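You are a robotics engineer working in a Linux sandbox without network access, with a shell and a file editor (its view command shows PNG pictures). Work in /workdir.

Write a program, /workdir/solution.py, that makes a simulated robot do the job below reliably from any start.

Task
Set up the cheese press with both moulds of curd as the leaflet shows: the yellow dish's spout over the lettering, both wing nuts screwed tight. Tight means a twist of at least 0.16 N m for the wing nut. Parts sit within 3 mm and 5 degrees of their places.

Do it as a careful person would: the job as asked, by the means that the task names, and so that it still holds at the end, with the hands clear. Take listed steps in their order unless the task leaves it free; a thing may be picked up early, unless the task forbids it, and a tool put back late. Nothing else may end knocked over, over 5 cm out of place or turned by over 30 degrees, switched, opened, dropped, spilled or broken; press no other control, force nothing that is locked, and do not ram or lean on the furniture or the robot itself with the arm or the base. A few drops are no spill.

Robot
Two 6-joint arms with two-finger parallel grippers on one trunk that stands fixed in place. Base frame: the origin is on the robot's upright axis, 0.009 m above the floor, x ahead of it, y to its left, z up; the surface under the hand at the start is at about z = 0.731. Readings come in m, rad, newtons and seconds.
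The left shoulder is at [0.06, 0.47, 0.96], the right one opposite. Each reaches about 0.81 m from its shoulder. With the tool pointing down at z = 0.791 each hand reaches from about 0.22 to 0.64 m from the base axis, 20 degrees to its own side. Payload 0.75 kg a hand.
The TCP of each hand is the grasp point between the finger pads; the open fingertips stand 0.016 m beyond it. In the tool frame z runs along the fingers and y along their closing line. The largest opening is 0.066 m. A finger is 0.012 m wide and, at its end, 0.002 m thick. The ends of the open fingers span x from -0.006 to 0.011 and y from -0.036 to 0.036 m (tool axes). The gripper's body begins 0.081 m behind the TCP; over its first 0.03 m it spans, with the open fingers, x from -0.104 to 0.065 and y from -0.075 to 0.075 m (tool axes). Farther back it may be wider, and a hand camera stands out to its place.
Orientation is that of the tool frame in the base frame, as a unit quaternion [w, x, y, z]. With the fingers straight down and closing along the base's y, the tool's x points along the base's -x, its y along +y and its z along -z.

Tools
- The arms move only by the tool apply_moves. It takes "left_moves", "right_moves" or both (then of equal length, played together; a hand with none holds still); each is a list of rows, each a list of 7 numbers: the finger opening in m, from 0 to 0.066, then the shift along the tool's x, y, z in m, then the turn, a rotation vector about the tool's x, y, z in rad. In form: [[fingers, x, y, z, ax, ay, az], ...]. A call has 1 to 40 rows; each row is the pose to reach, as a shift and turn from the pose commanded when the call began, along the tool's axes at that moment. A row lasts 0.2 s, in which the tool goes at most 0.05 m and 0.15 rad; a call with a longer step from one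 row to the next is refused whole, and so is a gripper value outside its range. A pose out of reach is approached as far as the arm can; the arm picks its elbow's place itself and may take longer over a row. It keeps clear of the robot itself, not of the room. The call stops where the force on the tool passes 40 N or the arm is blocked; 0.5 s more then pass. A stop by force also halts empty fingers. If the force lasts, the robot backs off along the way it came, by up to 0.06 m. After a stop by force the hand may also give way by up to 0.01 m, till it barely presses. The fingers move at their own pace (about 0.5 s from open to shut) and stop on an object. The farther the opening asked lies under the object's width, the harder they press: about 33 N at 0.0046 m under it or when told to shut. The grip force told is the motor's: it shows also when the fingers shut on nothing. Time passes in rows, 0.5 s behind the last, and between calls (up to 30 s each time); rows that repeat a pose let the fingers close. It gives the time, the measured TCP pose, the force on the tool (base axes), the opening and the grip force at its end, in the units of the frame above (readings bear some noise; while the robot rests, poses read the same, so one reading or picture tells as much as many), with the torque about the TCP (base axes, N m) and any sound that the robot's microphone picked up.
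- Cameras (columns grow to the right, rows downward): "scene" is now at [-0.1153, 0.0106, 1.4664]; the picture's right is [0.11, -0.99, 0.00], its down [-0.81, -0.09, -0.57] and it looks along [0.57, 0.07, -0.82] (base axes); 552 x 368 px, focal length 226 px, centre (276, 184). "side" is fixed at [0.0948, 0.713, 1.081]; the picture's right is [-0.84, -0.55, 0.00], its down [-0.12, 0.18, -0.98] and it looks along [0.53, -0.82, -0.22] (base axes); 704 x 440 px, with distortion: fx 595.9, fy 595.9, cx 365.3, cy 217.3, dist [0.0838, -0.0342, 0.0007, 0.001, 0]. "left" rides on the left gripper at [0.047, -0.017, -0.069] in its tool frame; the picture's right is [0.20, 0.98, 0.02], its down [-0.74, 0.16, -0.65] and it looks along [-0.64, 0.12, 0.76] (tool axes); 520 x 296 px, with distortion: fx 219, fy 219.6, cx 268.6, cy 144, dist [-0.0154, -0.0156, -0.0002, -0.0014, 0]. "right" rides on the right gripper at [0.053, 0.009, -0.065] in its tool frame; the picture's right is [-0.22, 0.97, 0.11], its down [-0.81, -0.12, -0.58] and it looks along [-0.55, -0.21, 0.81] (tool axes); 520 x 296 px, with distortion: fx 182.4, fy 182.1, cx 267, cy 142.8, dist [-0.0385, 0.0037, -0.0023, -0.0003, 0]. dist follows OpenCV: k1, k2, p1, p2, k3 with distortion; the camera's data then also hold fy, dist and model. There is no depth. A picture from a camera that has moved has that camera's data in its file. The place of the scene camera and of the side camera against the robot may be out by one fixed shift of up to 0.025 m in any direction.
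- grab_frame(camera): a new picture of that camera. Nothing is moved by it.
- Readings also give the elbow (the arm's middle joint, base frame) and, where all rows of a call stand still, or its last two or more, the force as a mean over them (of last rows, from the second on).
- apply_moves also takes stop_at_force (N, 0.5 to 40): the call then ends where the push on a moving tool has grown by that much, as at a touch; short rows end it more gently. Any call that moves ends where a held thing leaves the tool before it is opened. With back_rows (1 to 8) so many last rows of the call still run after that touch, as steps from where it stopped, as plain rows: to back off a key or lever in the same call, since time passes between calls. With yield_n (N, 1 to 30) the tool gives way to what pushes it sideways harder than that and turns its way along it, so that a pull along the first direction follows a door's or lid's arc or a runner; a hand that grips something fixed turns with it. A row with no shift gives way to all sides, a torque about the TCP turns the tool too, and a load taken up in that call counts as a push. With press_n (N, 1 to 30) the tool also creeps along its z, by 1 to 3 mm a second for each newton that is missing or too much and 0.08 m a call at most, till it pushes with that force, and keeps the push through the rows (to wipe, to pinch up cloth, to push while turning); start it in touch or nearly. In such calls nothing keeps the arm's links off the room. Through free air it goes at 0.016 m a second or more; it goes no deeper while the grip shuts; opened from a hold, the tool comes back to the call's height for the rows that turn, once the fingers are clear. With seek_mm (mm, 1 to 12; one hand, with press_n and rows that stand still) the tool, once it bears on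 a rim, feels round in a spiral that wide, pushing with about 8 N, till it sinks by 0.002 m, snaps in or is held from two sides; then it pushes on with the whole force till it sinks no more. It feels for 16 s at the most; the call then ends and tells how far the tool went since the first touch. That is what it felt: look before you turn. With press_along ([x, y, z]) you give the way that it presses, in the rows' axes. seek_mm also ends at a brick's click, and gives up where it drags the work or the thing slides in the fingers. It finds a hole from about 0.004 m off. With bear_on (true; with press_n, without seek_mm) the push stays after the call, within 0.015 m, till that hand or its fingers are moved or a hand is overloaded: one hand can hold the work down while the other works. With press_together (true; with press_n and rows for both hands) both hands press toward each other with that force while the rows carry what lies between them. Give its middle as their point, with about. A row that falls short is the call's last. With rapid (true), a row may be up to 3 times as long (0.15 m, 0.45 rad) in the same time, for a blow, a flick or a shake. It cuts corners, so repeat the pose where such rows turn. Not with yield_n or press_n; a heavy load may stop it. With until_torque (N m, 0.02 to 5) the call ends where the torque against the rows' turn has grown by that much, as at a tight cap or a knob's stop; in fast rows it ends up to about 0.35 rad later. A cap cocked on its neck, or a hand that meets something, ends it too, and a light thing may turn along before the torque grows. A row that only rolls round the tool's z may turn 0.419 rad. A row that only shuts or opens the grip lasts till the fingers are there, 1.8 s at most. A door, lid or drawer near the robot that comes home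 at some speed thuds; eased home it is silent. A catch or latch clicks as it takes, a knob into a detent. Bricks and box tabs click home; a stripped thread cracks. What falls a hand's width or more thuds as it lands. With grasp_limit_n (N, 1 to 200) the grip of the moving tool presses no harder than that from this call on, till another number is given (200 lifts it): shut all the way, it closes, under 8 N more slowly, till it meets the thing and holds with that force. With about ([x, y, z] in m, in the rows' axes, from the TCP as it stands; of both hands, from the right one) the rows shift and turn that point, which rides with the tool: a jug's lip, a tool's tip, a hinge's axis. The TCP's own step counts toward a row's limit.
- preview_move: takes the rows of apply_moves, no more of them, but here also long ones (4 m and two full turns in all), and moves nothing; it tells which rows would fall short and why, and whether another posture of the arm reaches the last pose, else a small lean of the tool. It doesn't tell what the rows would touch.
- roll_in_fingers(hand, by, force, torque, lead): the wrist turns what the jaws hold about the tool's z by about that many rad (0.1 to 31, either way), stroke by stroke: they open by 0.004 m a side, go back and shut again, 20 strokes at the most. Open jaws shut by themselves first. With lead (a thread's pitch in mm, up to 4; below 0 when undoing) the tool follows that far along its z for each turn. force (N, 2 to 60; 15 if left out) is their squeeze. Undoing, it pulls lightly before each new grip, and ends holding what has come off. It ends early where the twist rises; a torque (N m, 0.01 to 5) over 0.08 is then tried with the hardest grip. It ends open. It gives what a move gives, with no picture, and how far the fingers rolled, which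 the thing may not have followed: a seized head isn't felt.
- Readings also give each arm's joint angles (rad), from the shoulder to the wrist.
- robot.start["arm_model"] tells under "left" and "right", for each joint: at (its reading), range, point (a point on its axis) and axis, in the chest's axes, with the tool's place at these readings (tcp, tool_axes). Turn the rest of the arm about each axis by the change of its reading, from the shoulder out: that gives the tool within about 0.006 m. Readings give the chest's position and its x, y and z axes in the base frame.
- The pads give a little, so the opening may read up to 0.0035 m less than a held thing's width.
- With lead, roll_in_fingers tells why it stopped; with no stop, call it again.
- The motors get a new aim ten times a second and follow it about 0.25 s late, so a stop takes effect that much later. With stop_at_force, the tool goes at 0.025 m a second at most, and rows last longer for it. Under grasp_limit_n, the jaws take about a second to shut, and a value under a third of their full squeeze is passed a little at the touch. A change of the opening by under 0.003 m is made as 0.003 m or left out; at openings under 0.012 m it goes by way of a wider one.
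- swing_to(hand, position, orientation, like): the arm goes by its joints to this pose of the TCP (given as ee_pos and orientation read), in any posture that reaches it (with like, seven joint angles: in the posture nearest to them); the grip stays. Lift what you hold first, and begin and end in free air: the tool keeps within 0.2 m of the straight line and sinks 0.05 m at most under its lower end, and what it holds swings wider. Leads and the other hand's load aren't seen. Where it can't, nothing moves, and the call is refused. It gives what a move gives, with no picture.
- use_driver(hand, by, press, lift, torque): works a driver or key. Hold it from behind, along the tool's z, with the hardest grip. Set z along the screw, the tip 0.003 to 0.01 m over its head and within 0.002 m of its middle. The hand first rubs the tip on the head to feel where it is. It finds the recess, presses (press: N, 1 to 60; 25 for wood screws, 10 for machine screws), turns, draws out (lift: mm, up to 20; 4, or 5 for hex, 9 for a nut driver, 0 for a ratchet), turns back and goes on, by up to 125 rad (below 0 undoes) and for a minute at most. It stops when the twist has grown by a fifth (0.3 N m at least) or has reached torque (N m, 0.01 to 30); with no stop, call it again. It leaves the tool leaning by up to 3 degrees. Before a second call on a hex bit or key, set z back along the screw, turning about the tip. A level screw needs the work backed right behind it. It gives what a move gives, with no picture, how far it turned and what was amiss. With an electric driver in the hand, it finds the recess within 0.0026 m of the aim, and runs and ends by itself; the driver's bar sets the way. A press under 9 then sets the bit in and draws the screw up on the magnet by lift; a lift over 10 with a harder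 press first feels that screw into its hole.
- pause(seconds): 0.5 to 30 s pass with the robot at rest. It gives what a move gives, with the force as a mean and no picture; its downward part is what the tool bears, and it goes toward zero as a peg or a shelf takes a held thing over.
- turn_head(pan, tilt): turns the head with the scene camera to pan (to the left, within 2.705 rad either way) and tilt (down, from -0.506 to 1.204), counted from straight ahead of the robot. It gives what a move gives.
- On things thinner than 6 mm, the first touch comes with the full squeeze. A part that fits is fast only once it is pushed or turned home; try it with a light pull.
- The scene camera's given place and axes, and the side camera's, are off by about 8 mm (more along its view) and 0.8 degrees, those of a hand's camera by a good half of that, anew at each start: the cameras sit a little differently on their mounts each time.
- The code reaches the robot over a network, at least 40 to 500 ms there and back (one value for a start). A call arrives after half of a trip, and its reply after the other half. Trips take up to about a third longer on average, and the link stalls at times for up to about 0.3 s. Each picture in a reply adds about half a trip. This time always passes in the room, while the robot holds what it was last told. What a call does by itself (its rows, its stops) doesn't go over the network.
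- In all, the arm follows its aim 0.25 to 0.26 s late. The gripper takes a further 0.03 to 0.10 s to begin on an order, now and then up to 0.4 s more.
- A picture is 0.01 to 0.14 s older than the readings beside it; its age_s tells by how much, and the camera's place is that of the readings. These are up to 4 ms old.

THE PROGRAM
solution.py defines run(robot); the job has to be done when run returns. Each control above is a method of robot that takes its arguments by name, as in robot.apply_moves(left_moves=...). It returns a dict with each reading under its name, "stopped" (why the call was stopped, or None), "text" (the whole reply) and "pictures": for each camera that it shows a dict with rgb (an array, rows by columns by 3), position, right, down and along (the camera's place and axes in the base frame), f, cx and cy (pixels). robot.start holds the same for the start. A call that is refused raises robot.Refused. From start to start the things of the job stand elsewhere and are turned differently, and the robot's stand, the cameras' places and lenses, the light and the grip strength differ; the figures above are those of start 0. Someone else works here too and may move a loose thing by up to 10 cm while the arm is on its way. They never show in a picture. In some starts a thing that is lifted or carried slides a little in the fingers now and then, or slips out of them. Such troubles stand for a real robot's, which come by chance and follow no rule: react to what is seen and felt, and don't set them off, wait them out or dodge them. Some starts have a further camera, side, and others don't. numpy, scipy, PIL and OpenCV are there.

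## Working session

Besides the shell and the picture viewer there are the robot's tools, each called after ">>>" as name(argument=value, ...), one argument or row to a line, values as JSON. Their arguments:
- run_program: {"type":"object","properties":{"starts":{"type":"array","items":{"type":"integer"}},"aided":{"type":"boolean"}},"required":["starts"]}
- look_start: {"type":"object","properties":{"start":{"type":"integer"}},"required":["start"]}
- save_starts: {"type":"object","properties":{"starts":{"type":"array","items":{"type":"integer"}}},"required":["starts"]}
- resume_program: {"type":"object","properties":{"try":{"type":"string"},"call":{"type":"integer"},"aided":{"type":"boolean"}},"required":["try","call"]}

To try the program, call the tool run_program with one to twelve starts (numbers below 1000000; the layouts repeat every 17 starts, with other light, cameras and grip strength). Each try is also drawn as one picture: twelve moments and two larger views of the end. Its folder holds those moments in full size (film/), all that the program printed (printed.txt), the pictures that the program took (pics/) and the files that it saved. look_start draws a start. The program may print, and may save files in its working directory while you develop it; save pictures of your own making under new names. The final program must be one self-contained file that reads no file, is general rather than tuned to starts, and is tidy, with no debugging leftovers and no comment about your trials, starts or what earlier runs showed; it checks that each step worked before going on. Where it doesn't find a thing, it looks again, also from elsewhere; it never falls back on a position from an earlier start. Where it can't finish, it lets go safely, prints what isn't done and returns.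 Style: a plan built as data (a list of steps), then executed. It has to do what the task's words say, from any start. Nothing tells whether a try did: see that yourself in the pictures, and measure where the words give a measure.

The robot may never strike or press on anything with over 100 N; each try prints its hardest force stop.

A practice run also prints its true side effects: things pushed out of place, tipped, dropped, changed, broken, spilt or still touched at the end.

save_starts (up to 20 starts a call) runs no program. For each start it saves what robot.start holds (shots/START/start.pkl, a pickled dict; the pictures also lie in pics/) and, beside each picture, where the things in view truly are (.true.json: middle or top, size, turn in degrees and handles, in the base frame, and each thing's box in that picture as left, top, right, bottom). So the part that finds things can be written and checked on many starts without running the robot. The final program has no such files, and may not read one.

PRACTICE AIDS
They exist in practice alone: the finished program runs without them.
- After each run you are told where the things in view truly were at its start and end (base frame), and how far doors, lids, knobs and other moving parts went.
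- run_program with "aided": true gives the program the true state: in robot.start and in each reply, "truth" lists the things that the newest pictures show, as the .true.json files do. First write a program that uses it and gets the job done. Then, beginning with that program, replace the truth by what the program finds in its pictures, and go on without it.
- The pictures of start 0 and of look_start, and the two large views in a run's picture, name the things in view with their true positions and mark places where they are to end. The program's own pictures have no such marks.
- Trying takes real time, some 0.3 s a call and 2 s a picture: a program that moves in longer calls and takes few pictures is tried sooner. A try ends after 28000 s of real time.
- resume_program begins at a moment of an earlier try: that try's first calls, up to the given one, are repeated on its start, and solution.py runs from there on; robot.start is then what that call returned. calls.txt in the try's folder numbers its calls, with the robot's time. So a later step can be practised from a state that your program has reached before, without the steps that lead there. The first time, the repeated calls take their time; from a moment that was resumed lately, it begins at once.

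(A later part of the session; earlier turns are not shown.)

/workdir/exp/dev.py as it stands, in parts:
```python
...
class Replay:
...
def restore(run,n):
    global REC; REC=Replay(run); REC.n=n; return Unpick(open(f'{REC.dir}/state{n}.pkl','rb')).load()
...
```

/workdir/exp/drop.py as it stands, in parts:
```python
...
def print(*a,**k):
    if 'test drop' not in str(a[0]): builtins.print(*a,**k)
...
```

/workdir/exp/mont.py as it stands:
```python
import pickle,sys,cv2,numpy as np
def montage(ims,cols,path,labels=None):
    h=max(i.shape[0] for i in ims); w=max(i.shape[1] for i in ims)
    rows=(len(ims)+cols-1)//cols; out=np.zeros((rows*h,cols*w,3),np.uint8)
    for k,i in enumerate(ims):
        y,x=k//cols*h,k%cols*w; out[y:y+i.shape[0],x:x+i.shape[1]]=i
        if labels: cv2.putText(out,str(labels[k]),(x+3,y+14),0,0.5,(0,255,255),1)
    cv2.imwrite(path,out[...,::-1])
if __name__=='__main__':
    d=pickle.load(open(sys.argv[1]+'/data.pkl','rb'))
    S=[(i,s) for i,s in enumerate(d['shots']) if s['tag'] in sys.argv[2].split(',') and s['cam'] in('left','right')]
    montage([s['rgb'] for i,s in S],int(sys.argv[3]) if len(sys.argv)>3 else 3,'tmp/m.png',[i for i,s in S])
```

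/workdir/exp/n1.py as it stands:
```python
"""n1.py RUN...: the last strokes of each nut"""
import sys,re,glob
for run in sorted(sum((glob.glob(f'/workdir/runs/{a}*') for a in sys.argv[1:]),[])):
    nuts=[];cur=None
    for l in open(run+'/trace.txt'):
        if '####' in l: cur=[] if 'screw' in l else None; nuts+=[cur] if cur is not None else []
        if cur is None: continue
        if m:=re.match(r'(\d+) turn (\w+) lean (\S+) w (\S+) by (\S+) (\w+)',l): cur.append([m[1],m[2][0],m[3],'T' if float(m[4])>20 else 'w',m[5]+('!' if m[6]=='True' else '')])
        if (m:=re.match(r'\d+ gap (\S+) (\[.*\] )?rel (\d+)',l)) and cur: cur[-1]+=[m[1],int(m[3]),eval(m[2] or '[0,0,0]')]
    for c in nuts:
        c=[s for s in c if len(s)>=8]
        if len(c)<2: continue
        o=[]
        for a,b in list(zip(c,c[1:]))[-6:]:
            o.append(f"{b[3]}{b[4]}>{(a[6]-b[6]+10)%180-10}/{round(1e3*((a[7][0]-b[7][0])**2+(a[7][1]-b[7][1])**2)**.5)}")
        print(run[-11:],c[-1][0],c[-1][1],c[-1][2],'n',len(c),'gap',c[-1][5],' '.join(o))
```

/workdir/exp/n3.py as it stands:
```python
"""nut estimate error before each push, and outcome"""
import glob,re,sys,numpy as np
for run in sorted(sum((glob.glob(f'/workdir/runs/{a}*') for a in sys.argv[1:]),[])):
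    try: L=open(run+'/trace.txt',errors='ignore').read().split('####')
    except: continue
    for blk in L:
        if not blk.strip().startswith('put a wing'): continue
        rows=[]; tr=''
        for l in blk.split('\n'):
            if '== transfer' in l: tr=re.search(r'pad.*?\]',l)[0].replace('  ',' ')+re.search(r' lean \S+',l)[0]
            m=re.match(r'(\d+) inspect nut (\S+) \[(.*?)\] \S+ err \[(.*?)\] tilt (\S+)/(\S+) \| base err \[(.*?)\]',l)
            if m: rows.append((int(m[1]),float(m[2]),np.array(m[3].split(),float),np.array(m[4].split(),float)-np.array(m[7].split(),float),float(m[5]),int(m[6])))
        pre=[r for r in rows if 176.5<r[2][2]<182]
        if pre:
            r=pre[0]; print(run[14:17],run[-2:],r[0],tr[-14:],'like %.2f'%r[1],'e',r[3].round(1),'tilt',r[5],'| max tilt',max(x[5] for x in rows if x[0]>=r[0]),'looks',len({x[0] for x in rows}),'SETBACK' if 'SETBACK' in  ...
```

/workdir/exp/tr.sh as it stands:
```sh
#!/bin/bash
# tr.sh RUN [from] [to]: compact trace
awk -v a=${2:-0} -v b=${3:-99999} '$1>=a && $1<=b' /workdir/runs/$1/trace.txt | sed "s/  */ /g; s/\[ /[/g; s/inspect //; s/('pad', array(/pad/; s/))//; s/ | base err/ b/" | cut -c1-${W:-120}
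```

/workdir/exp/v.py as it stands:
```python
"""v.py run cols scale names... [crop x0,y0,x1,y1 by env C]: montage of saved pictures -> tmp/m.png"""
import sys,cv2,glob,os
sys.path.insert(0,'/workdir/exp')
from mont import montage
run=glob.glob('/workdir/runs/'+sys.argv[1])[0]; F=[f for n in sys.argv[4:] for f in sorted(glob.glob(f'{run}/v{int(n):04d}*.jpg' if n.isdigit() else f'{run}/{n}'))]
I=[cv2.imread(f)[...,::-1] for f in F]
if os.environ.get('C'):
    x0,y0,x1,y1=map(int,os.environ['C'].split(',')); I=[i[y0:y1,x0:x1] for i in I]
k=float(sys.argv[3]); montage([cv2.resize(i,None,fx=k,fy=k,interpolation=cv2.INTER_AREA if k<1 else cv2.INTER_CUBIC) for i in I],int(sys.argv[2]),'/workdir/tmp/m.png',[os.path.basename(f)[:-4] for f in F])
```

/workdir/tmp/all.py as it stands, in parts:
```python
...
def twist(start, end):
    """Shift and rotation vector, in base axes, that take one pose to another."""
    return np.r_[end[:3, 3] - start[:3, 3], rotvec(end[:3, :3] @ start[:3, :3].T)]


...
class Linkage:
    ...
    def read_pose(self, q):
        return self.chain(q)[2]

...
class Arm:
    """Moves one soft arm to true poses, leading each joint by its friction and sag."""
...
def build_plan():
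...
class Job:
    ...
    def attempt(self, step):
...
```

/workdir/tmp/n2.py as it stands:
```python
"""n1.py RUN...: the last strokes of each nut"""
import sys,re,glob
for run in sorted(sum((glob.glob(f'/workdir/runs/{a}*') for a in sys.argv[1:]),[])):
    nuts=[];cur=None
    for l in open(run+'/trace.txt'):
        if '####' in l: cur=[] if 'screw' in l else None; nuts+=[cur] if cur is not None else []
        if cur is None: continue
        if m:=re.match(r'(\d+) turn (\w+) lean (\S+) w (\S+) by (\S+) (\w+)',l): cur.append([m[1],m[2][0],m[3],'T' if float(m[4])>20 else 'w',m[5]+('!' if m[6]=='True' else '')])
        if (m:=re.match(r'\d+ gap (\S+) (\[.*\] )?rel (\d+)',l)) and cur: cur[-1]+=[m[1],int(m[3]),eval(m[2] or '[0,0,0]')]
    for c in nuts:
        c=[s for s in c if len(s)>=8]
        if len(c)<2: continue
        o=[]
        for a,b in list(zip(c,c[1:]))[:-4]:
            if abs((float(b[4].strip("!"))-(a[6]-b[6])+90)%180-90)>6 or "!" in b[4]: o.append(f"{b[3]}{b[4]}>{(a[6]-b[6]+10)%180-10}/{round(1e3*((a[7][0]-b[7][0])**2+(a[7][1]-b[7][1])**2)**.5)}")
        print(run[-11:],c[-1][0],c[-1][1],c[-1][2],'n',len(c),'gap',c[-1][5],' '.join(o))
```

>>> run_program(
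  starts=[80,81,82,83,84,85,90,91,92,93,94,95],
  aided=true,
)

```text
start 80: the program ran to its end; ended at 1113 s after 568 calls; force stops 0; side effects: none; picture: runs/043_start80/film.png
truly, at the start (base frame, m): whey dish middle [0.392, 0.23, 0.755], turned 178.0 degrees; filled curd mould middle [0.642, 0.235, 0.778], turned 70.0 degrees; wooden follower middle [0.427, -0.362, 0.768], turned -41.0 degrees; filled curd mould middle [0.516, 0.302, 0.778], turned -140.0 degrees; wooden follower middle [0.388, -0.225, 0.768], turned -165.0 degrees; press beam middle [0.617, -0.076, 0.753], turned 99.0 degrees; wing nut middle [0.64, -0.245, 0.755], turned -58.0 degrees; wing nut middle [0.509, -0.4, 0.755], turned -154.0 degrees; cheese press base middle [0.48, -0.054, 0.83], turned -90.0 degrees; press parts board middle [0.52, -0.054, 0.741], turned -90.0 degrees
truly, at the end (base frame, m): whey dish middle [0.465, -0.055, 0.79], turned -91.0 degrees; filled curd mould middle [0.479, -0.097, 0.818], turned 21.0 degrees; wooden follower middle [0.479, -0.097, 0.858], turned 2.0 degrees; filled curd mould middle [0.479, -0.013, 0.818], turned 151.0 degrees; wooden follower middle [0.479, -0.013, 0.858], turned -103.0 degrees; press beam middle [0.478, -0.053, 0.892], turned 89.0 degrees; wing nut middle [0.48, 0.053, 0.915], turned -148.0 degrees; wing nut middle [0.477, -0.162, 0.915], turned -114.0 degrees
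undone []

start 81: the program ran to its end; ended at 1239 s after 601 calls; force stops 0; side effects: none; picture: runs/043_start81/film.png
truly, at the start (base frame, m): whey dish middle [0.388, 0.114, 0.764], turned -149.0 degrees; filled curd mould middle [0.441, -0.329, 0.789], turned -147.0 degrees; wooden follower middle [0.651, 0.1, 0.779], turned -21.0 degrees; filled curd mould middle [0.5, -0.495, 0.789], turned 154.0 degrees; wooden follower middle [0.555, 0.127, 0.779], turned 46.0 degrees; press beam middle [0.619, -0.122, 0.764], turned 90.0 degrees; wing nut middle [0.533, -0.321, 0.766], turned 23.0 degrees; wing nut middle [0.597, -0.509, 0.766], turned -63.0 degrees; cheese press base middle [0.507, -0.134, 0.841], turned -92.0 degrees; press parts board middle [0.547, -0.136, 0.752], turned -92.0 degrees
truly, at the end (base frame, m): whey dish middle [0.479, -0.142, 0.801], turned -86.0 degrees; filled curd mould middle [0.491, -0.1, 0.829], turned 138.0 degrees; wooden follower middle [0.497, -0.184, 0.868], turned 74.0 degrees; filled curd mould middle [0.496, -0.184, 0.829], turned -139.0 degrees; wooden follower middle [0.491, -0.1, 0.868], turned 99.0 degrees; press beam middle [0.494, -0.141, 0.903], turned 94.0 degrees; wing nut middle [0.487, -0.034, 0.926], turned 105.0 degrees; wing nut middle [0.501, -0.248, 0.926], turned 154.0 degrees
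undone []

start 82: the program ran to its end; ended at 1191 s after 586 calls; force stops 0; side effects: none; picture: runs/043_start82/film.png
truly, at the start (base frame, m): whey dish middle [0.397, 0.149, 0.754], turned -13.0 degrees; filled curd mould middle [0.547, 0.264, 0.777], turned -149.0 degrees; wooden follower middle [0.475, -0.329, 0.767], turned -59.0 degrees; filled curd mould middle [0.386, -0.521, 0.777], turned -166.0 degrees; wooden follower middle [0.67, 0.205, 0.767], turned 118.0 degrees; press beam middle [0.635, -0.134, 0.752], turned 93.0 degrees; wing nut middle [0.634, -0.33, 0.754], turned 60.0 degrees; wing nut middle [0.56, -0.529, 0.754], turned 178.0 degrees; cheese press base middle [0.488, -0.158, 0.829], turned -89.0 degrees; press parts board middle [0.527, -0.157, 0.74], turned -89.0 degrees; leaflet middle [0.807, -0.174, 0.863], turned -88.0 degrees
truly, at the end (base frame, m): whey dish middle [0.471, -0.158, 0.789], turned -89.0 degrees; filled curd mould middle [0.486, -0.116, 0.817], turned -138.0 degrees; wooden follower middle [0.487, -0.2, 0.856], turned -70.0 degrees; filled curd mould middle [0.486, -0.199, 0.817], turned -62.0 degrees; wooden follower middle [0.486, -0.116, 0.856], turned 140.0 degrees; press beam middle [0.487, -0.157, 0.891], turned 91.0 degrees; wing nut middle [0.484, -0.05, 0.913], turned -32.0 degrees; wing nut middle [0.488, -0.265, 0.913], turned 13.0 degrees
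Could not lower the beam over the studs: the beam has shifted.
undone []

start 83: the program ran to its end; ended at 2538 s after 942 calls; force stops 0; side effects: none; picture: runs/043_start83/film.png
truly, at the start (base frame, m): whey dish middle [0.422, 0.298, 0.758], turned 163.0 degrees; filled curd mould middle [0.595, 0.223, 0.781], turned -180.0 degrees; wooden follower middle [0.471, -0.219, 0.771], turned -20.0 degrees; filled curd mould middle [0.457, -0.38, 0.781], turned -83.0 degrees; wooden follower middle [0.708, 0.323, 0.767], turned -12.0 degrees; press beam middle [0.652, -0.169, 0.756], turned -86.0 degrees; wing nut middle [0.547, -0.224, 0.758], turned -119.0 degrees; wing nut middle [0.611, -0.293, 0.758], turned 75.0 degrees; cheese press base middle [0.498, 0.002, 0.833], turned -91.0 degrees; press parts board middle [0.538, 0.001, 0.744], turned -91.0 degrees
truly, at the end (base frame, m): whey dish middle [0.483, 0.001, 0.793], turned -92.0 degrees; filled curd mould middle [0.499, 0.043, 0.821], turned 172.0 degrees; wooden follower middle [0.496, -0.04, 0.86], turned 107.0 degrees; filled curd mould middle [0.496, -0.041, 0.821], turned -60.0 degrees; wooden follower middle [0.498, 0.043, 0.86], turned -7.0 degrees; press beam middle [0.496, 0.001, 0.895], turned -92.0 degrees; wing nut middle [0.501, 0.107, 0.918], turned 172.0 degrees; wing nut middle [0.492, -0.107, 0.918], turned 66.0 degrees
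Could not stand the right mould in the dish: the mould is no longer where it was.
Could not stand the right mould in the dish: the mould is no longer where it was.
Could not stand the right mould in the dish: the mould is no longer where it was.
Could not lower the beam over the studs: the beam sits too awkwardly in the fingers.
undone []

start 84: the program ran to its end; ended at 1248 s after 610 calls; force stops 0; side effects: none; picture: runs/043_start84/film.png
truly, at the start (base frame, m): whey dish middle [0.422, 0.25, 0.757], turned -96.0 degrees; filled curd mould middle [0.38, -0.269, 0.774], turned 62.0 degrees; wooden follower middle [0.569, 0.222, 0.77], turned -10.0 degrees; filled curd mould middle [0.382, -0.388, 0.774], turned -150.0 degrees; wooden follower middle [0.588, 0.3, 0.77], turned -5.0 degrees; press beam middle [0.63, -0.151, 0.755], turned 75.0 degrees; wing nut middle [0.521, -0.256, 0.757], turned -146.0 degrees; wing nut middle [0.539, -0.351, 0.757], turned 77.0 degrees; cheese press base middle [0.499, -0.073, 0.83], turned -87.0 degrees; press parts board middle [0.538, -0.071, 0.744], turned -87.0 degrees
truly, at the end (base frame, m): whey dish middle [0.484, -0.076, 0.791], turned -87.0 degrees; filled curd mould middle [0.496, -0.033, 0.819], turned -85.0 degrees; wooden follower middle [0.501, -0.116, 0.857], turned 24.0 degrees; filled curd mould middle [0.5, -0.116, 0.819], turned 79.0 degrees; wooden follower middle [0.496, -0.033, 0.857], turned 46.0 degrees; press beam middle [0.498, -0.074, 0.891], turned 93.0 degrees; wing nut middle [0.492, 0.031, 0.913], turned -87.0 degrees; wing nut middle [0.504, -0.179, 0.913], turned -148.0 degrees
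undone []

start 85: the program ran to its end; ended at 1615 s after 756 calls; force stops 0; side effects: none; picture: runs/043_start85/film.png
truly, at the start (base frame, m): whey dish middle [0.437, 0.109, 0.752], turned -144.0 degrees; filled curd mould middle [0.558, -0.497, 0.776], turned -4.0 degrees; wooden follower middle [0.721, 0.275, 0.767], turned 86.0 degrees; filled curd mould middle [0.621, 0.184, 0.776], turned 15.0 degrees; wooden follower middle [0.47, -0.366, 0.767], turned -145.0 degrees; press beam middle [0.696, -0.257, 0.752], turned 104.0 degrees; wing nut middle [0.58, -0.372, 0.754], turned 117.0 degrees; wing nut middle [0.632, -0.436, 0.754], turned -148.0 degrees; cheese press base middle [0.559, -0.155, 0.827], turned -90.0 degrees; press parts board middle [0.598, -0.156, 0.741], turned -90.0 degrees
truly, at the end (base frame, m): whey dish middle [0.531, -0.168, 0.788], turned -84.0 degrees; filled curd mould middle [0.55, -0.207, 0.815], turned 20.0 degrees; wooden follower middle [0.541, -0.127, 0.854], turned -15.0 degrees; filled curd mould middle [0.541, -0.127, 0.815], turned -175.0 degrees; wooden follower middle [0.55, -0.208, 0.854], turned 13.0 degrees; press beam middle [0.545, -0.167, 0.887], turned 96.0 degrees; wing nut middle [0.534, -0.062, 0.909], turned 117.0 degrees; wing nut middle [0.554, -0.27, 0.909], turned 26.0 degrees
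Could not lower the beam over the studs: the beam sits too awkwardly in the fingers.
undone []

start 90: the program ran to its end; ended at 1433 s after 623 calls; force stops 0; side effects: none; picture: runs/043_start90/film.png
truly, at the start (base frame, m): whey dish middle [0.459, 0.217, 0.772], turned 126.0 degrees; filled curd mould middle [0.429, -0.28, 0.794], turned 43.0 degrees; wooden follower middle [0.529, -0.506, 0.784], turned -51.0 degrees; filled curd mould middle [0.591, 0.133, 0.794], turned 97.0 degrees; wooden follower middle [0.642, 0.262, 0.784], turned 49.0 degrees; press beam middle [0.634, -0.078, 0.77], turned 94.0 degrees; wing nut middle [0.568, -0.282, 0.772], turned 127.0 degrees; wing nut middle [0.557, -0.341, 0.772], turned 176.0 degrees; cheese press base middle [0.509, -0.098, 0.843], turned -90.0 degrees; press parts board middle [0.547, -0.098, 0.759], turned -90.0 degrees; oak tile frame middle [0.363, -0.099, 0.668], turned -90.0 degrees; tile parts board middle [0.402, -0.099, 0.658], turned -90.0 degrees
truly, at the end (base frame, m): whey dish middle [0.495, -0.098, 0.805], turned -92.0 degrees; filled curd mould middle [0.507, -0.139, 0.832], turned 27.0 degrees; wooden follower middle [0.507, -0.138, 0.87], turned -86.0 degrees; filled curd mould middle [0.511, -0.059, 0.832], turned 82.0 degrees; wooden follower middle [0.511, -0.059, 0.87], turned 84.0 degrees; press beam middle [0.509, -0.098, 0.903], turned 88.0 degrees; wing nut middle [0.513, 0.004, 0.924], turned -76.0 degrees; wing nut middle [0.506, -0.201, 0.924], turned -64.0 degrees
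Could not put the dish on the base, spout over the lettering: the dish is no longer where it was.
undone []

start 91: the program ran to its end; ended at 1632 s after 716 calls; force stops 0; side effects: none; picture: runs/043_start91/film.png
truly, at the start (base frame, m): whey dish middle [0.446, 0.293, 0.763], turned -67.0 degrees; filled curd mould middle [0.467, -0.259, 0.785], turned 34.0 degrees; wooden follower middle [0.437, 0.079, 0.775], turned -167.0 degrees; filled curd mould middle [0.482, -0.488, 0.785], turned 145.0 degrees; wooden follower middle [0.649, 0.253, 0.775], turned -148.0 degrees; press beam middle [0.658, -0.099, 0.761], turned 87.0 degrees; wing nut middle [0.61, -0.302, 0.763], turned 16.0 degrees; wing nut middle [0.544, -0.374, 0.763], turned -35.0 degrees; cheese press base middle [0.512, -0.085, 0.834], turned -90.0 degrees; press parts board middle [0.55, -0.085, 0.75], turned -90.0 degrees; oak tile frame middle [0.366, -0.085, 0.659], turned -90.0 degrees; tile parts board middle [0.405, -0.085, 0.649], turned -90.0 degrees
truly, at the end (base frame, m): whey dish middle [0.495, -0.086, 0.796], turned -92.0 degrees; filled curd mould middle [0.51, -0.047, 0.822], turned -53.0 degrees; wooden follower middle [0.508, -0.126, 0.86], turned -126.0 degrees; filled curd mould middle [0.507, -0.126, 0.822], turned 151.0 degrees; wooden follower middle [0.51, -0.047, 0.86], turned -120.0 degrees; press beam middle [0.509, -0.086, 0.893], turned 88.0 degrees; wing nut middle [0.512, 0.015, 0.914], turned 44.0 degrees; wing nut middle [0.506, -0.188, 0.914], turned -37.0 degrees
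Could not put the dish on the base, spout over the lettering: the dish does not go in.
undone []

start 92: the program ran to its end; ended at 1648 s after 746 calls; force stops 0; side effects: none; picture: runs/043_start92/film.png
truly, at the start (base frame, m): whey dish middle [0.434, 0.298, 0.77], turned -47.0 degrees; filled curd mould middle [0.421, -0.198, 0.792], turned -142.0 degrees; wooden follower middle [0.472, -0.315, 0.782], turned -44.0 degrees; filled curd mould middle [0.623, 0.399, 0.792], turned -23.0 degrees; wooden follower middle [0.6, 0.306, 0.782], turned -61.0 degrees; press beam middle [0.632, 0.011, 0.768], turned 85.0 degrees; wing nut middle [0.563, -0.142, 0.77], turned 159.0 degrees; wing nut middle [0.626, -0.231, 0.77], turned -73.0 degrees; cheese press base middle [0.508, 0.007, 0.842], turned -91.0 degrees; press parts board middle [0.547, 0.006, 0.756], turned -91.0 degrees
truly, at the end (base frame, m): whey dish middle [0.505, 0.003, 0.803], turned -94.0 degrees; filled curd mould middle [0.516, -0.037, 0.83], turned 156.0 degrees; wooden follower middle [0.515, -0.037, 0.869], turned 25.0 degrees; filled curd mould middle [0.521, 0.043, 0.83], turned -72.0 degrees; wooden follower middle [0.521, 0.043, 0.869], turned -57.0 degrees; press beam middle [0.518, 0.004, 0.902], turned 86.0 degrees; wing nut middle [0.526, 0.107, 0.924], turned 140.0 degrees; wing nut middle [0.512, -0.1, 0.924], turned -12.0 degrees
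Could not lower the beam over the studs: the beam has shifted.
Could not lower the beam over the studs: the beam has shifted.
undone []

start 93: the program ran to its end; ended at 1795 s after 719 calls; force stops 3, the hardest at 40 N; side effects: none; picture: runs/043_start93/film.png
truly, at the start (base frame, m): whey dish middle [0.44, 0.193, 0.773], turned 77.0 degrees; filled curd mould middle [0.428, -0.281, 0.796], turned -56.0 degrees; wooden follower middle [0.69, 0.211, 0.786], turned -147.0 degrees; filled curd mould middle [0.421, -0.443, 0.796], turned 94.0 degrees; wooden follower middle [0.639, 0.353, 0.786], turned 103.0 degrees; press beam middle [0.644, -0.035, 0.771], turned 80.0 degrees; wing nut middle [0.608, -0.298, 0.773], turned -67.0 degrees; wing nut middle [0.601, -0.49, 0.773], turned -98.0 degrees; cheese press base middle [0.506, -0.074, 0.848], turned -91.0 degrees; press parts board middle [0.546, -0.075, 0.759], turned -91.0 degrees; oak tile frame middle [0.362, -0.072, 0.668], turned -91.0 degrees; tile parts board middle [0.401, -0.072, 0.658], turned -91.0 degrees
truly, at the end (base frame, m): whey dish middle [0.492, -0.071, 0.808], turned -93.0 degrees; filled curd mould middle [0.508, -0.03, 0.836], turned -88.0 degrees; wooden follower middle [0.505, -0.113, 0.876], turned -127.0 degrees; filled curd mould middle [0.505, -0.113, 0.836], turned 114.0 degrees; wooden follower middle [0.509, -0.031, 0.876], turned 140.0 degrees; press beam middle [0.505, -0.071, 0.911], turned 87.0 degrees; wing nut middle [0.511, 0.036, 0.933], turned -81.0 degrees; wing nut middle [0.501, -0.179, 0.933], turned 54.0 degrees
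Could not put the dish on the base, spout over the lettering: the right arm was stopped: stopped in row 4 (right hand): the force on the tool passed its limit at 40 N (the readings are from after the stop); the commanded pose is now the measured one.
Could not put a wing nut on the left stud: the left arm was stopped: stopped in row 7 (left hand): the held thing left the tool; the commanded pose is now the measured one.
undone []

start 94: the program ran to its end; ended at 1444 s after 652 calls; force stops 0; side effects: none; picture: runs/043_start94/film.png
truly, at the start (base frame, m): whey dish middle [0.345, 0.186, 0.753], turned -127.0 degrees; filled curd mould middle [0.516, 0.172, 0.779], turned 75.0 degrees; wooden follower middle [0.416, -0.23, 0.769], turned 20.0 degrees; filled curd mould middle [0.651, 0.194, 0.779], turned 6.0 degrees; wooden follower middle [0.501, -0.429, 0.769], turned -30.0 degrees; press beam middle [0.66, -0.064, 0.754], turned 96.0 degrees; wing nut middle [0.639, -0.267, 0.756], turned -67.0 degrees; wing nut middle [0.629, -0.463, 0.756], turned 153.0 degrees; cheese press base middle [0.497, -0.062, 0.829], turned -86.0 degrees; press parts board middle [0.536, -0.059, 0.743], turned -86.0 degrees
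truly, at the end (base frame, m): whey dish middle [0.486, -0.064, 0.79], turned -86.0 degrees; filled curd mould middle [0.503, -0.104, 0.818], turned -173.0 degrees; wooden follower middle [0.497, -0.023, 0.857], turned 73.0 degrees; filled curd mould middle [0.497, -0.023, 0.818], turned 68.0 degrees; wooden follower middle [0.503, -0.103, 0.857], turned 118.0 degrees; press beam middle [0.499, -0.062, 0.891], turned 94.0 degrees; wing nut middle [0.493, 0.042, 0.913], turned -61.0 degrees; wing nut middle [0.507, -0.168, 0.913], turned 151.0 degrees
Could not stand the right mould in the dish: the mould is no longer where it was.
undone []

start 95: the program ran to its end; ended at 1524 s after 682 calls; force stops 0; side effects: none; picture: runs/043_start95/film.png
truly, at the start (base frame, m): whey dish middle [0.367, 0.296, 0.764], turned 174.0 degrees; filled curd mould middle [0.419, -0.165, 0.787], turned -148.0 degrees; wooden follower middle [0.596, 0.297, 0.777], turned -22.0 degrees; filled curd mould middle [0.4, -0.318, 0.783], turned 5.0 degrees; wooden follower middle [0.605, 0.425, 0.777], turned -121.0 degrees; press beam middle [0.608, 0.055, 0.763], turned 113.0 degrees; wing nut middle [0.637, -0.128, 0.764], turned -27.0 degrees; wing nut middle [0.583, -0.352, 0.764], turned -126.0 degrees; cheese press base middle [0.484, 0.029, 0.837], turned -83.0 degrees; press parts board middle [0.523, 0.033, 0.751], turned -83.0 degrees
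truly, at the end (base frame, m): whey dish middle [0.475, 0.024, 0.798], turned -82.0 degrees; filled curd mould middle [0.483, 0.067, 0.826], turned 113.0 degrees; wooden follower middle [0.484, 0.067, 0.864], turned -70.0 degrees; filled curd mould middle [0.495, -0.014, 0.826], turned -174.0 degrees; wooden follower middle [0.496, -0.014, 0.864], turned -42.0 degrees; press beam middle [0.489, 0.027, 0.898], turned 98.0 degrees; wing nut middle [0.475, 0.13, 0.92], turned -94.0 degrees; wing nut middle [0.502, -0.078, 0.92], turned -116.0 degrees
Could not put a follower on the left curd: the left arm was stopped: stopped in row 24 (left hand): the held thing left the tool; the commanded pose is now the measured one.
undone []
```

```bash
cd /workdir/exp; cp -r ../src ../tmp/src_bak7; python end.py 043; python n3.py 043 | cut -c1-120; K=5 python n2.py 043
```

```text
043_start80 567 d[-0.7  1.2]-0 m[-0.2  1.1] m[-0.8 -0.1] f[-0.2  1.1] f[-0.8 -0.1] b[1.5 -0.5]-0 worst 1.6 nuts [23.1, 23.1]
043_start81 600 d[-0.  -0.4]0 m[-0.8 -0.8] m[-1.1 -0.3] f[-0.9  0.2] f[-1.1 -0.3] b[0. 0.]0 worst 1.2 nuts [23.2, 23.2]
043_start82 585 d[-0.2 -0.4]-0 m[0.7 -0.8] m[-0.7  0.8] f[-0.3  0.2] f[-0.7  0.8] b[0.5 1. ]-0 worst 1.1 nuts [22.1, 22.1]
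043_start83 941 d[0.4 1.1]0 m[1.3 1.2] m[0.8 0.7] f[2.3 1.2] f[0.8 -0.3] b[1.  -0.5]0 worst 2.6 nuts [23.1, 23.1]
043_start84 609 d[-1.2  0.2]-0 m[-0.7 -0.4] m[-0.3  0.3] f[-0.8  0.6] f[-0.3  0.3] b[0. 0.]-0 worst 1.2 nuts [22.6, 22.6]
043_start85 755 d[-0.7  1.1]1 m[-0.3  2. ] m[-1.9  0.7] f[-1.3  2. ] f[-1.9  0.7] b[-1.1  0.9]1 worst 2.4 nuts [22.8, 22.8]
043_start90 622 d[0.  -0.5]-0 m[-0.2 -1.1] m[-0.8  0.2] f[0.8 -1.2] f[-0.8  0.2] b[0.5 -0.5]-0 worst 1.4 nuts [22.1, 22.1]
043_start91 715 d[0.1 -0.1]-0 m[0.5 -0.8] m[-0.5 -0.2] f[0.5 0.2] f[-0.5 -0.2] b[0.5 -0. ]-0 worst 0.9 nuts [22.3, 22.3]
043_start92 745 d[-1.4  0.2]-0 m[0.1 -0.3] m[-1.2 -0.7] f[0.1 -1.3] f[-1.2 -0.7] b[0.4 -1. ]-0 worst 1.5 nuts [22.9, 22.9]
043_start93 718 d[-0.2  0.7]-0 m[0.9 0.9] m[-0.8  0.1] f[0.9 0.9] f[-1.8  1.1] b[0.5 -1. ]-0 worst 2.1 nuts [22.1, 22.1]
043_start94 651 d[-0.1  0.3]0 m[0.3 0.3] m[-1.3 -0.3] f[1.3 0.3] f[-1.3 -0.3] b[1.1 -0.9]0 worst 1.4 nuts [22.6, 22.6]
043_start95 681 d[-0.2  0.7]1 m[0.8 1.3] m[0.1 -0.2] f[0.6 2.3] f[-0.   0.8] b[0.9 0.6]1 worst 2.4 nuts [22.7, 22.7]
043 80 274  13.9] lean 30 like 0.69 e [ 1.4 -0.2  1. ] tilt 2 | max tilt 3 looks 7 
043 80 314 . 13.9] lean 0 like 0.73 e [-1.4  0.8  1.5] tilt 0 | max tilt 0 looks 4 
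043 81 302  13.9] lean 30 like 0.73 e [-0.5  0.2  0.4] tilt 2 | max tilt 2 looks 4 
043 81 335 . 13.9] lean 0 like 0.74 e [1.1 1.2 0.9] tilt 1 | max tilt 1 looks 4 
043 82 299  13.9] lean 15 like 0.71 e [-0.1 -1.2  0.7] tilt 1 | max tilt 1 looks 4 
043 82 328 . 13.9] lean 0 like 0.75 e [0.6 0.4 1.9] tilt 0 | max tilt 0 looks 4 
043 83 602 . 13.9] lean 7 like 0.66 e [-0.6 -0.4  3. ] tilt 1 | max tilt 1 looks 4 
043 83 634  13.9] lean 15 like 0.62 e [0.  0.1 1.7] tilt 2 | max tilt 2 looks 4 
043 84 306  13.6] lean 30 like 0.72 e [ 0.6 -0.6  0.3] tilt 1 | max tilt 1 looks 4 
043 84 331 . 13.6] lean 0 like 0.65 e [ 0.1 -0.2  1.1] tilt 0 | max tilt 1 looks 4 
043 85 342  13.5] lean 23 like 0.67 e [1.8 0.1 0. ] tilt 4 | max tilt 4 looks 4 
043 85 374 . 13.5] lean 7 like 0.69 e [-1.7  0.8  1.7] tilt 1 | max tilt 1 looks 4 
043 90 323  13.3] lean 30 like 0.68 e [1.4 0.3 0.1] tilt 1 | max tilt 1 looks 4 
043 90 355 . 13.3] lean 0 like 0.65 e [0.4 1.  1.2] tilt 1 | max tilt 1 looks 4 
043 91 378  13.2] lean 30 like 0.73 e [-0.4 -0.1  0.4] tilt 0 | max tilt 2 looks 4 
043 91 408 . 13.2] lean 0 like 0.65 e [1.8 0.3 1.6] tilt 1 | max tilt 1 looks 4 
043 92 295  13.4] lean 52 like 0.77 e [ 0.4  0.1 -0.4] tilt 1 | max tilt 1 looks 4 
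043 92 325  13.4] lean 22 like 0.66 e [ 1.1 -0.7  0.6] tilt 1 | max tilt 1 looks 4 
043 93 377  13.9] lean 23 like 0.75 e [-1.3 -0.2  1. ] tilt 1 | max tilt 1 looks 4 
043 93 408 . 13.9] lean 0 like 0.70 e [0.8 1.4 1.5] tilt 1 | max tilt 1 looks 4 
043 94 339  13.6] lean 30 like 0.74 e [-0.4 -0.8  0.1] tilt 1 | max tilt 1 looks 4 
043 94 370 . 13.6] lean 7 like 0.65 e [-0.4 -0.2  0.5] tilt 1 | max tilt 1 looks 4 
043 95 323  13.6] lean 52 like 0.73 e [ 0.1  0.4 -0.3] tilt 2 | max tilt 2 looks 4 
043 95 353  13.6] lean 15 like 0.65 e [ 0.1  0.7 -0.5] tilt 0 | max tilt 0 looks 4 
80 l-25 t91/91:16 o90/88:3 t57/56:-31* t3/3:-36* t3/3:-37*
80 r0 t180/180:8 t180/180:8 t97/97:-14* t4/3:-36* t4/2:-30*
81 r-45 o91/93:1 t79/75:-31* t13/-1:9w0 t17/1:30 t16/0:17w0
81 r0 t180/178:8 t180/181:10 t176/175:-21* t4/6:-33* t3/3:-28*
82 r-25 t89/89:14 o90/91:-10 t37/35:-28* t2/0:-34* t2/0:-26*
82 r0 t183/183:8 t180/180:7 t140/139:-29* t4/3:-34* t3/2:-31*
83 l-15 o90/90:-10 t89/89:31 o8/7:13* o7/4:30* o0/0:19*
83 r-10 o88/89:-31 t90/90:11 o11/12:8* o10/9:20* o0/0:13*
84 l-40 t89/89:24 o89/87:33 t2/-1:-45* t2/-1:-38* t6/0:-43*
84 r0 t181/181:13 t179/179:1 t132/132:-27* t3/3:-32* t10/1:-33*
85 r-45 t21/-1:-20w0 t25/-1:5w13 t15/-1:-13w0 t29/-6:23w0 t4/6:-35*
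85 r0 t180/179:4 t180/180:9 t121/121:-24* t4/4:-37* t3/3:-33*
90 l-50 t89/89:30 o82/75:14* o4/1:14* o14/-1:39w5 o5/0:18*
90 r0 t180/180:11 t179/179:12 t47/43:-24* t6/3:-31* t3/1:-30*
91 l-45 t90/89:36 o92/90:18 t34/36:-17* t4/6:-26* t3/1:-23*
91 r0 t180/180:2 t180/179:10 t22/20:-25* t23/-4:-4w12 t11/3:-24*
92 l-15 o90/89:-0 t90/90:12 o40/37:6* o54/5:-4w0 o5/3:-3*
92 r-25 t90/90:21 o87/84:14 t5/5:-33* t3/5:-34* t3/3:-37*
93 l-40 o7/0:25 o6/1:44 o4/0:19* o4/-1:37* o3/1:20*
93 r0 t180/180:15 t180/177:13 t112/110:-16* t3/-1:-31* t3/1:-21*
94 l-30 o91/90:1 t90/90:19 o63/62:7* o4/2:9* o25/0:22*w6
94 r0 t180/180:8 t179/179:24 t13/12:-13* t3/0:-29* t3/1:-37*
95 l0 t179/180:7 t179/179:25 t10/10:-24* t3/3:-32* t3/2:-35*
95 r-25 o89/88:-5 t92/92:22 o17/15:12* o70/9:4w0 o6/0:22*
```

```bash
cd /workdir/exp && grep -B2 -A1 "passed its limit" ../runs/043_start93/log.txt | sed -e 's/(the readings are from after the stop); the commanded pose is now the measured one//' | cut -c1-230; W=200 ./tr.sh 043_start93 60 135; echo; W=150 ./tr.sh 043_start91 60 215 | awk 'NR<16 || NR%3==0 || /SETBACK|transfer/'
```

```text
71 apply_moves right {'right_moves': 2} 149.1 None [0.3822, 0.1604, 0.786] [2.6, 1.7, 1.5] [0.28, 0.1, 0.07] 0.0036 27.3 []
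72 apply_moves right {'right_moves': 7} 151.6 None [0.3781, 0.1546, 0.8035] [3.2, 3.2, -8.6] [0.14, 0.04, -0.14] 0.0036 26.9 []
74 apply_moves right {'right_moves': 40} 154.4 stopped in row 4 (right hand): the force on the tool passed its limit at 40 N  [0.3777, 0.1548, 0.8118] [-3.9, -6.3, -0.7] [0.11, -0.08, -0.07] 0.0036 26.6 ['stops so far: 1, the hard
75 swing_to right {} 155.5 None [0.3777, 0.1548, 0.8118] [1.6, 3.4, -2.7] [0.06, -0.08, -0.08] 0.0036 27.1 ['stops so far: 1, the hardest at 40 N']
76 apply_moves right {'right_moves': 2} 156.8 None [0.3777, 0.1548, 0.8118] [1.8, 2.7, -2.0] [0.08, -0.1, -0.06] 0.0036 26.9 ['stops so far: 1, the hardest at 40 N']
77 apply_moves right {'right_moves': 7} 159.2 None [0.3756, 0.154, 0.845] [1.2, 2.8, -9.8] [0.13, 0.03, -0.08] 0.0036 26.9 ['stops so far: 1, the hardest at 40 N']
78 apply_moves right {'right_moves': 40} 161.9 stopped in row 4 (right hand): the force on the tool passed its limit at 40 N  [0.3758, 0.1549, 0.8614] [-5.3, -8.8, -1.1] [0.09, -0.13, -0.07] 0.0036 26.9 ['stops so far: 2, the hard
79 swing_to right {} 163.0 None [0.3757, 0.155, 0.8614] [4.2, 7.1, -2.4] [-0.13, 0.05, 0.01] 0.0036 26.9 ['stops so far: 2, the hardest at 40 N']
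80 apply_moves right {'right_moves': 2} 164.4 None [0.3757, 0.155, 0.8614] [4.4, 7.3, -1.9] [-0.15, 0.09, 0.04] 0.0036 26.7 ['stops so far: 2, the hardest at 40 N']
81 apply_moves right {'right_moves': 7} 166.8 None [0.3753, 0.1543, 0.8972] [2.6, 4.6, -8.3] [0.13, 0.03, -0.06] 0.0036 27.1 ['stops so far: 2, the hardest at 40 N']
82 apply_moves right {'right_moves': 40} 169.8 stopped in row 4 (right hand): the force on the tool passed its limit at 40 N  [0.3747, 0.1533, 0.9101] [-6.9, -10.9, -2.5] [0.19, 0.06, -0.08] 0.0036 26.9 ['stops so far: 3, the hard
83 swing_to right {} 170.9 None [0.3743, 0.1531, 0.9093] [0.2, 0.5, -3.4] [0.13, 0.08, -0.11] 0.0036 26.7 ['stops so far: 3, the hardest at 40 N']
62 lettering 0.50
62 #### put the dish on the base, spout over the lettering clock 98.3 cpu 59 real 347
63 == transfer dish right pad [-29.9 40.5 14.9] lean 45 cant -0 cost 13.2 [540. -360. 761.1]
67 locate dish 0.78 err [-6.2 1.9 1.2] tilt 0.2/0 w 15.6 
69 locate dish 0.82 err [-6.4 2. 0.9] tilt 0.2/0 w 15.6 
73 locate dish 0.81 err [-5.5 2.3 1.2] tilt 2.5/2 w 3.6 pad[-30.9, 40.3, 14.2]
75 SETBACK Stopped('the right arm was stopped: stopped in row 4 (right hand): the force on the tool passed its limit at 40 N (the readings are from after the stop); the commanded pose is now the measu
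87 #### put the dish on the base, spout over the lettering clock 183.1 cpu 64 real 419
90 == transfer dish right pad [-29.9 40.5 14.9] lean 44 cant 3 cost 12.7 [540. -360. 761.1]
93 locate dish 0.76 err [-4.9 2.2 1.6] tilt 2.5/0 w 17.7 
95 locate dish 0.77 err [-5.2 2. 0.7] tilt 0.9/0 w 17.7 
100 locate dish 0.82 err [-5.3 2.8 1.3] tilt 2.5/2 w 3.6 pad[-29.8, 40.4, 15.6]
103 locate dish 0.81 err [-0.9 3.2 0.3] tilt 3.8/4 w 3.6 pad[-30.5, 40.7, 16. ]
106 == transfer dish right pad [-29.9 -40.5 14.9] lean 7 cant -1 cost 2.2 
108 locate dish 0.79 err [-1.1 5.7 -1.1] tilt 1.4/6 w 15.1 
111 locate dish 0.79 err [-1.6 4.8 -3.2] tilt 1.8/6 w 15.1 
115 locate dish 0.87 err [-2.9 5.1 -2.7] tilt 2.7/2 w 3.6 pad[-30.6, -41.3, 13.4]
118 locate dish 0.84 err [-2.7 1.5 4.5] tilt 6.7/2 w 3.6 pad[-28. , -40.2, 4.7]
123 dish 0.81 [0.8 1. 47.3] -0.4 err [-3. 2.5 0.7] tilt 4.2/5 b [-3.4 2.2 0.5]
127 dish 0.8 [0.3 -1. 42.2] 0.0 err [-3.3 2. 0.1] tilt 0.1/1 b [-3.6 2.3 -0.2]
130 dish 0.79 [0.1 0.3 34.9] -0.2 err [-2.5 2.7 0.1] tilt 0.3/0 b [-3. 2.7 0.1]
134 dish 0.75 [-0.8 0.4 35.6] -0.1 err [-4. 1.8 0.7] tilt 0.5/0 b [-3.6 2. -0.1]
134 #### stand the left mould in the dish clock 294.6 cpu 70 real 553
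135 == transfer mould right pad [0. 0. 52.8] lean 15 cant 0 cost 0.3 

62 lettering 0.48
62 #### put the dish on the base, spout over the lettering clock 91.5 cpu 57 real 344
63 == transfer dish left pad [0. 38.1 13.2] lean 8 cant 0 cost 7.6 [340. -0. 740.]
66 locate dish 0.81 err [-0.1 5.7 -0.1] tilt 0.4/0 w 15.6 
68 locate dish 0.82 err [0.1 6.1 -0. ] tilt 0.4/0 w 15.6 
72 locate dish 0.82 err [0.1 6.9 0.9] tilt 2.5/1 w 3.4 pad[-2.1, 39.8, 13.3]
74 locate dish 0.81 err [1.6 6.3 0.5] tilt 0.4/2 w 3.4 pad[-2.2, 40. , 13.3]
77 == transfer dish right pad [-28.2 -38.1 14.1] lean 7 cant -0 cost 2.5 
80 locate dish 0.83 err [0.5 5.2 0.6] tilt 0.3/0 w 15.5 
83 locate dish 0.8 err [0.7 5.4 0.5] tilt 0.2/0 w 15.5 
88 locate dish 0.85 err [1.8 4.6 2.1] tilt 4.0/1 w 3.4 pad[-31.3, -40.8, 11.6]
90 locate dish 0.83 err [2.1 5.3 4.8] tilt 2.1/3 w 3.4 pad[-31.4, -40.7, 8.5]
95 dish 0.78 [-0.7 -1.4 48.8] -0.2 err [1.8 5.1 3.6] tilt 0.4/5 b [2.1 3.3 0.2]
100 dish 0.78 [-1.3 -0.6 44.8] -0.4 err [1.4 5.5 4. ] tilt 0.8/5 b [2. 3.1 0.3]
103 dish 0.75 [-2.3 0.8 41.5] 0.5 err [1.7 5.3 4.9] tilt 0.4/5 b [1.9 3.2 0.2]
113 dish 0.78 [-1.8 2.6 40.7] -0.7 err [1.5 5.4 4.1] tilt 0.6/5 b [2.2 3.6 0.4]
122 dish 0.76 [-2.3 1.8 41.2] 0.2 err [1.8 5.1 3.2] tilt 1.4/6 b [2.6 4. 0.3]
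131 dish 0.77 [-1.4 2.2 40.6] -0.4 err [2.3 5.5 3.8] tilt 1.0/5 b [2.5 4.1 0.4]
140 dish 0.77 [-2.2 1.1 40.2] -0.0 err [2.6 5. 3.6] tilt 0.5/5 b [2.7 4.1 0.3]
149 dish 0.8 [-1.2 2.2 39.2] 0.1 err [1.6 5.8 2.8] tilt 0.5/4 b [2.7 4.7 0.5]
150 SETBACK Setback('the dish does not go in') ['fit:2087', 'insert:2058']
159 #### put the dish on the base, spout over the lettering clock 301.7 cpu 66 real 626
161 == transfer dish right pad [-28.2 -38.1 14.1] lean 15 cant 0 cost 2.5 
165 locate dish 0.8 err [3. 4.8 0.1] tilt 0.4/0 w 17.3 
177 dish 0.71 [3.6 1.4 52.4] 0.2 err [2.3 6.1 0.2] tilt 0.4/0 b [1.9 6.6 0.5]
186 dish 0.73 [2.1 -0.6 40.7] 0.1 err [1.9 6.6 0.4] tilt 1.7/2 b [1.3 6.2 -0.4]
197 dish 0.78 [-1.3 0.6 34.8] -0.1 err [1.9 6.4 -0.2] tilt 0.4/0 b [1.4 6.3 -0.3]
198 == transfer mould right pad [0. 0. 49.8] lean 15 cant -0 cost 0.5 
201 locate mould 0.7 err [2.5 5.7 0.2] tilt 0.1/0 w 65.5 
209 locate mould 0.56 err [1.6 6.2 -0.3] tilt 0.2/0 w 54.1 pad[-0. , -0.1, 53.2]
```

```bash
cd /workdir/exp && cat > f3.py <<'EOF'
from dev import *
import dev
old=Arm.travel
def tv(s,route):
    if s.load: print(dev.REC.n,'route'); print(np.array(route)); print(np.array([s.linkage.read_pose(q)[:3,3] for q in route]))
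    old(s,route)
Arm.travel=tv
pl=Arm.play
def play(s,c,**k):
    if s.load and len(c)>20: print(dev.REC.n,len(c),np.array([twist(a,b)*(1e3,1e3,1e3,57,57,57) for a,b in zip([s.command,*c],c[:4])]))
    if dev.REC.n>103: sys.exit()
    pl(s,c,**k)
Arm.play=play
for n in (62,87):
    J=restore('043_start93',n); J.attempt(build_plan()[1])
EOF
python f3.py
```

```text
73 route
[[ 1.04  1.04  0.91  0.45  0.49  2.53]
 [ 1.04  0.64  0.91  0.45  0.49  2.53]
 [-0.18  0.5   1.53  0.8   1.3   0.81]
 [-0.18  0.7   1.53  0.8   1.3   0.81]]
[[ 0.38  0.15  0.8 ]
 [ 0.38  0.16  1.09]
 [ 0.53 -0.42  0.92]
 [ 0.51 -0.41  0.83]]
73 46 [[ 1.7   1.75 15.77  0.97 -0.4  -0.37]
 [ 1.56  2.64 26.07  1.8  -1.06 -0.  ]
 [ 1.07  1.82 26.14  1.8  -1.06 -0.  ]
 [ 0.59  0.99 26.17  1.8  -1.05 -0.  ]]
Could not put the dish on the base, spout over the lettering: the right arm was stopped: stopped in row 4 (right hand): the force on the tool passed its limit at 40 N (the readings are from after the stop); the commanded pose is now the measured one.
77 route
[[ 1.04  0.97  0.91  0.42  0.56  2.58]
 [ 1.04  0.57  0.91  0.42  0.56  2.58]
 [-0.18  0.61  1.52  0.79  1.38  0.89]
 [-0.18  0.7   1.53  0.8   1.3   0.81]]
[[ 0.38  0.15  0.85]
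 [ 0.37  0.15  1.13]
 [ 0.51 -0.41  0.88]
 [ 0.51 -0.41  0.83]]
77 45 [[-0.31 -0.45 17.36  1.08 -0.54  0.02]
 [ 0.74  1.25 25.81  1.8  -1.06 -0.  ]
 [ 0.26  0.44 25.82  1.79 -1.05 -0.  ]
 [-0.22 -0.38 25.79  1.79 -1.05 -0.  ]]
81 route
[[ 1.04  0.9   0.88  0.37  0.65  2.65]
 [ 1.04  0.5   0.88  0.37  0.65  2.65]
 [-0.18  0.61  1.52  0.79  1.38  0.89]
 [-0.18  0.7   1.53  0.8   1.3   0.81]]
[[ 0.38  0.15  0.9 ]
 [ 0.36  0.13  1.17]
 [ 0.51 -0.41  0.88]
 [ 0.51 -0.41  0.83]]
81 46 [[-0.12 -2.01 18.    1.11 -0.55 -0.22]
 [-0.25 -0.44 25.55  1.79 -1.05 -0.  ]
 [-0.72 -1.24 25.49  1.79 -1.05 -0.  ]
 [-1.19 -2.04 25.39  1.79 -1.05 -0.  ]]
84 31 [[ -1.38  -2.6  -24.15  -1.59   0.97  -0.07]
 [  0.12  -0.05  -3.91  -0.01  -0.01  -0.03]
 [  0.12  -0.05  -3.91  -0.01  -0.01  -0.03]
 [  0.12  -0.05  -3.91  -0.01  -0.01  -0.03]]
100 route
[[ 1.04  1.    0.94  0.45  0.5  -0.59]
 [ 1.04  0.6   0.94  0.45  0.5  -0.59]
 [-0.17  0.48  1.55  0.81  1.29 -2.31]
 [-0.17  0.68  1.55  0.81  1.29 -2.31]]
[[ 0.38  0.15  0.82]
 [ 0.38  0.15  1.1 ]
 [ 0.53 -0.41  0.92]
 [ 0.51 -0.41  0.83]]
100 45 [[ 1.83  1.07 18.58  1.19 -0.48 -0.29]
 [ 1.25  2.14 25.91  1.8  -1.05 -0.  ]
 [ 0.78  1.32 25.95  1.8  -1.05 -0.  ]
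 [ 0.3   0.5  25.96  1.8  -1.05 -0.  ]]
```

```bash
cd /workdir/exp && python v.py 043_start93 2 0.7 103 108 111 118; python - <<'EOF'
from dev import *
R=Replay('043_start93')
for n in (62,103,108,115,135):
    for t in R.tape[n].get('truth') or []:
        if t['centre'][1]<-.2: print(n,t['name'],t['centre'],t['yaw'],t['tilt'])
J=restore('043_start93',62)
for p in J.hands.scene.parts: print(p.kind,p.at*1e3)
EOF
```

```text
62 filled curd mould [0.428, -0.281, 0.796] -56.0 0
62 filled curd mould [0.421, -0.443, 0.796] 94.0 0
62 wing nut [0.608, -0.298, 0.773] -67.0 0
62 wing nut [0.601, -0.49, 0.773] -98.0 0
103 whey dish [0.551, -0.362, 0.805] 99.0 4
103 filled curd mould [0.428, -0.281, 0.796] -56.0 0
103 filled curd mould [0.421, -0.443, 0.796] 94.0 0
103 wing nut [0.608, -0.298, 0.773] -67.0 0
103 wing nut [0.601, -0.49, 0.773] -98.0 0
108 whey dish [0.557, -0.36, 0.78] 100.0 6
108 filled curd mould [0.428, -0.281, 0.796] -56.0 0
108 filled curd mould [0.421, -0.443, 0.796] 94.0 0
108 wing nut [0.608, -0.298, 0.773] -67.0 0
108 wing nut [0.601, -0.49, 0.773] -98.0 0
115 whey dish [0.555, -0.36, 0.819] 100.0 2
115 filled curd mould [0.428, -0.281, 0.796] -56.0 0
115 filled curd mould [0.421, -0.443, 0.796] 94.0 0
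115 wing nut [0.608, -0.298, 0.773] -67.0 0
115 wing nut [0.601, -0.49, 0.773] -98.0 0
135 filled curd mould [0.428, -0.281, 0.796] -56.0 0
135 filled curd mould [0.421, -0.443, 0.796] 94.0 0
135 wing nut [0.608, -0.298, 0.773] -67.0 0
135 wing nut [0.601, -0.49, 0.773] -98.0 0
base [502.44 -72.31 761.33]
dish [419.54 197.78 761.1 ]
beam [639.79 -32.3  761.03]
mould [ 425.44 -279.32  760.97]
mould [ 420.18 -441.8   761.04]
follower [631.86 356.08 761.12]
follower [684.51 214.28 761.04]
nut [ 605.86 -295.18  761.17]
nut [ 600.   -487.07  761.08]
```

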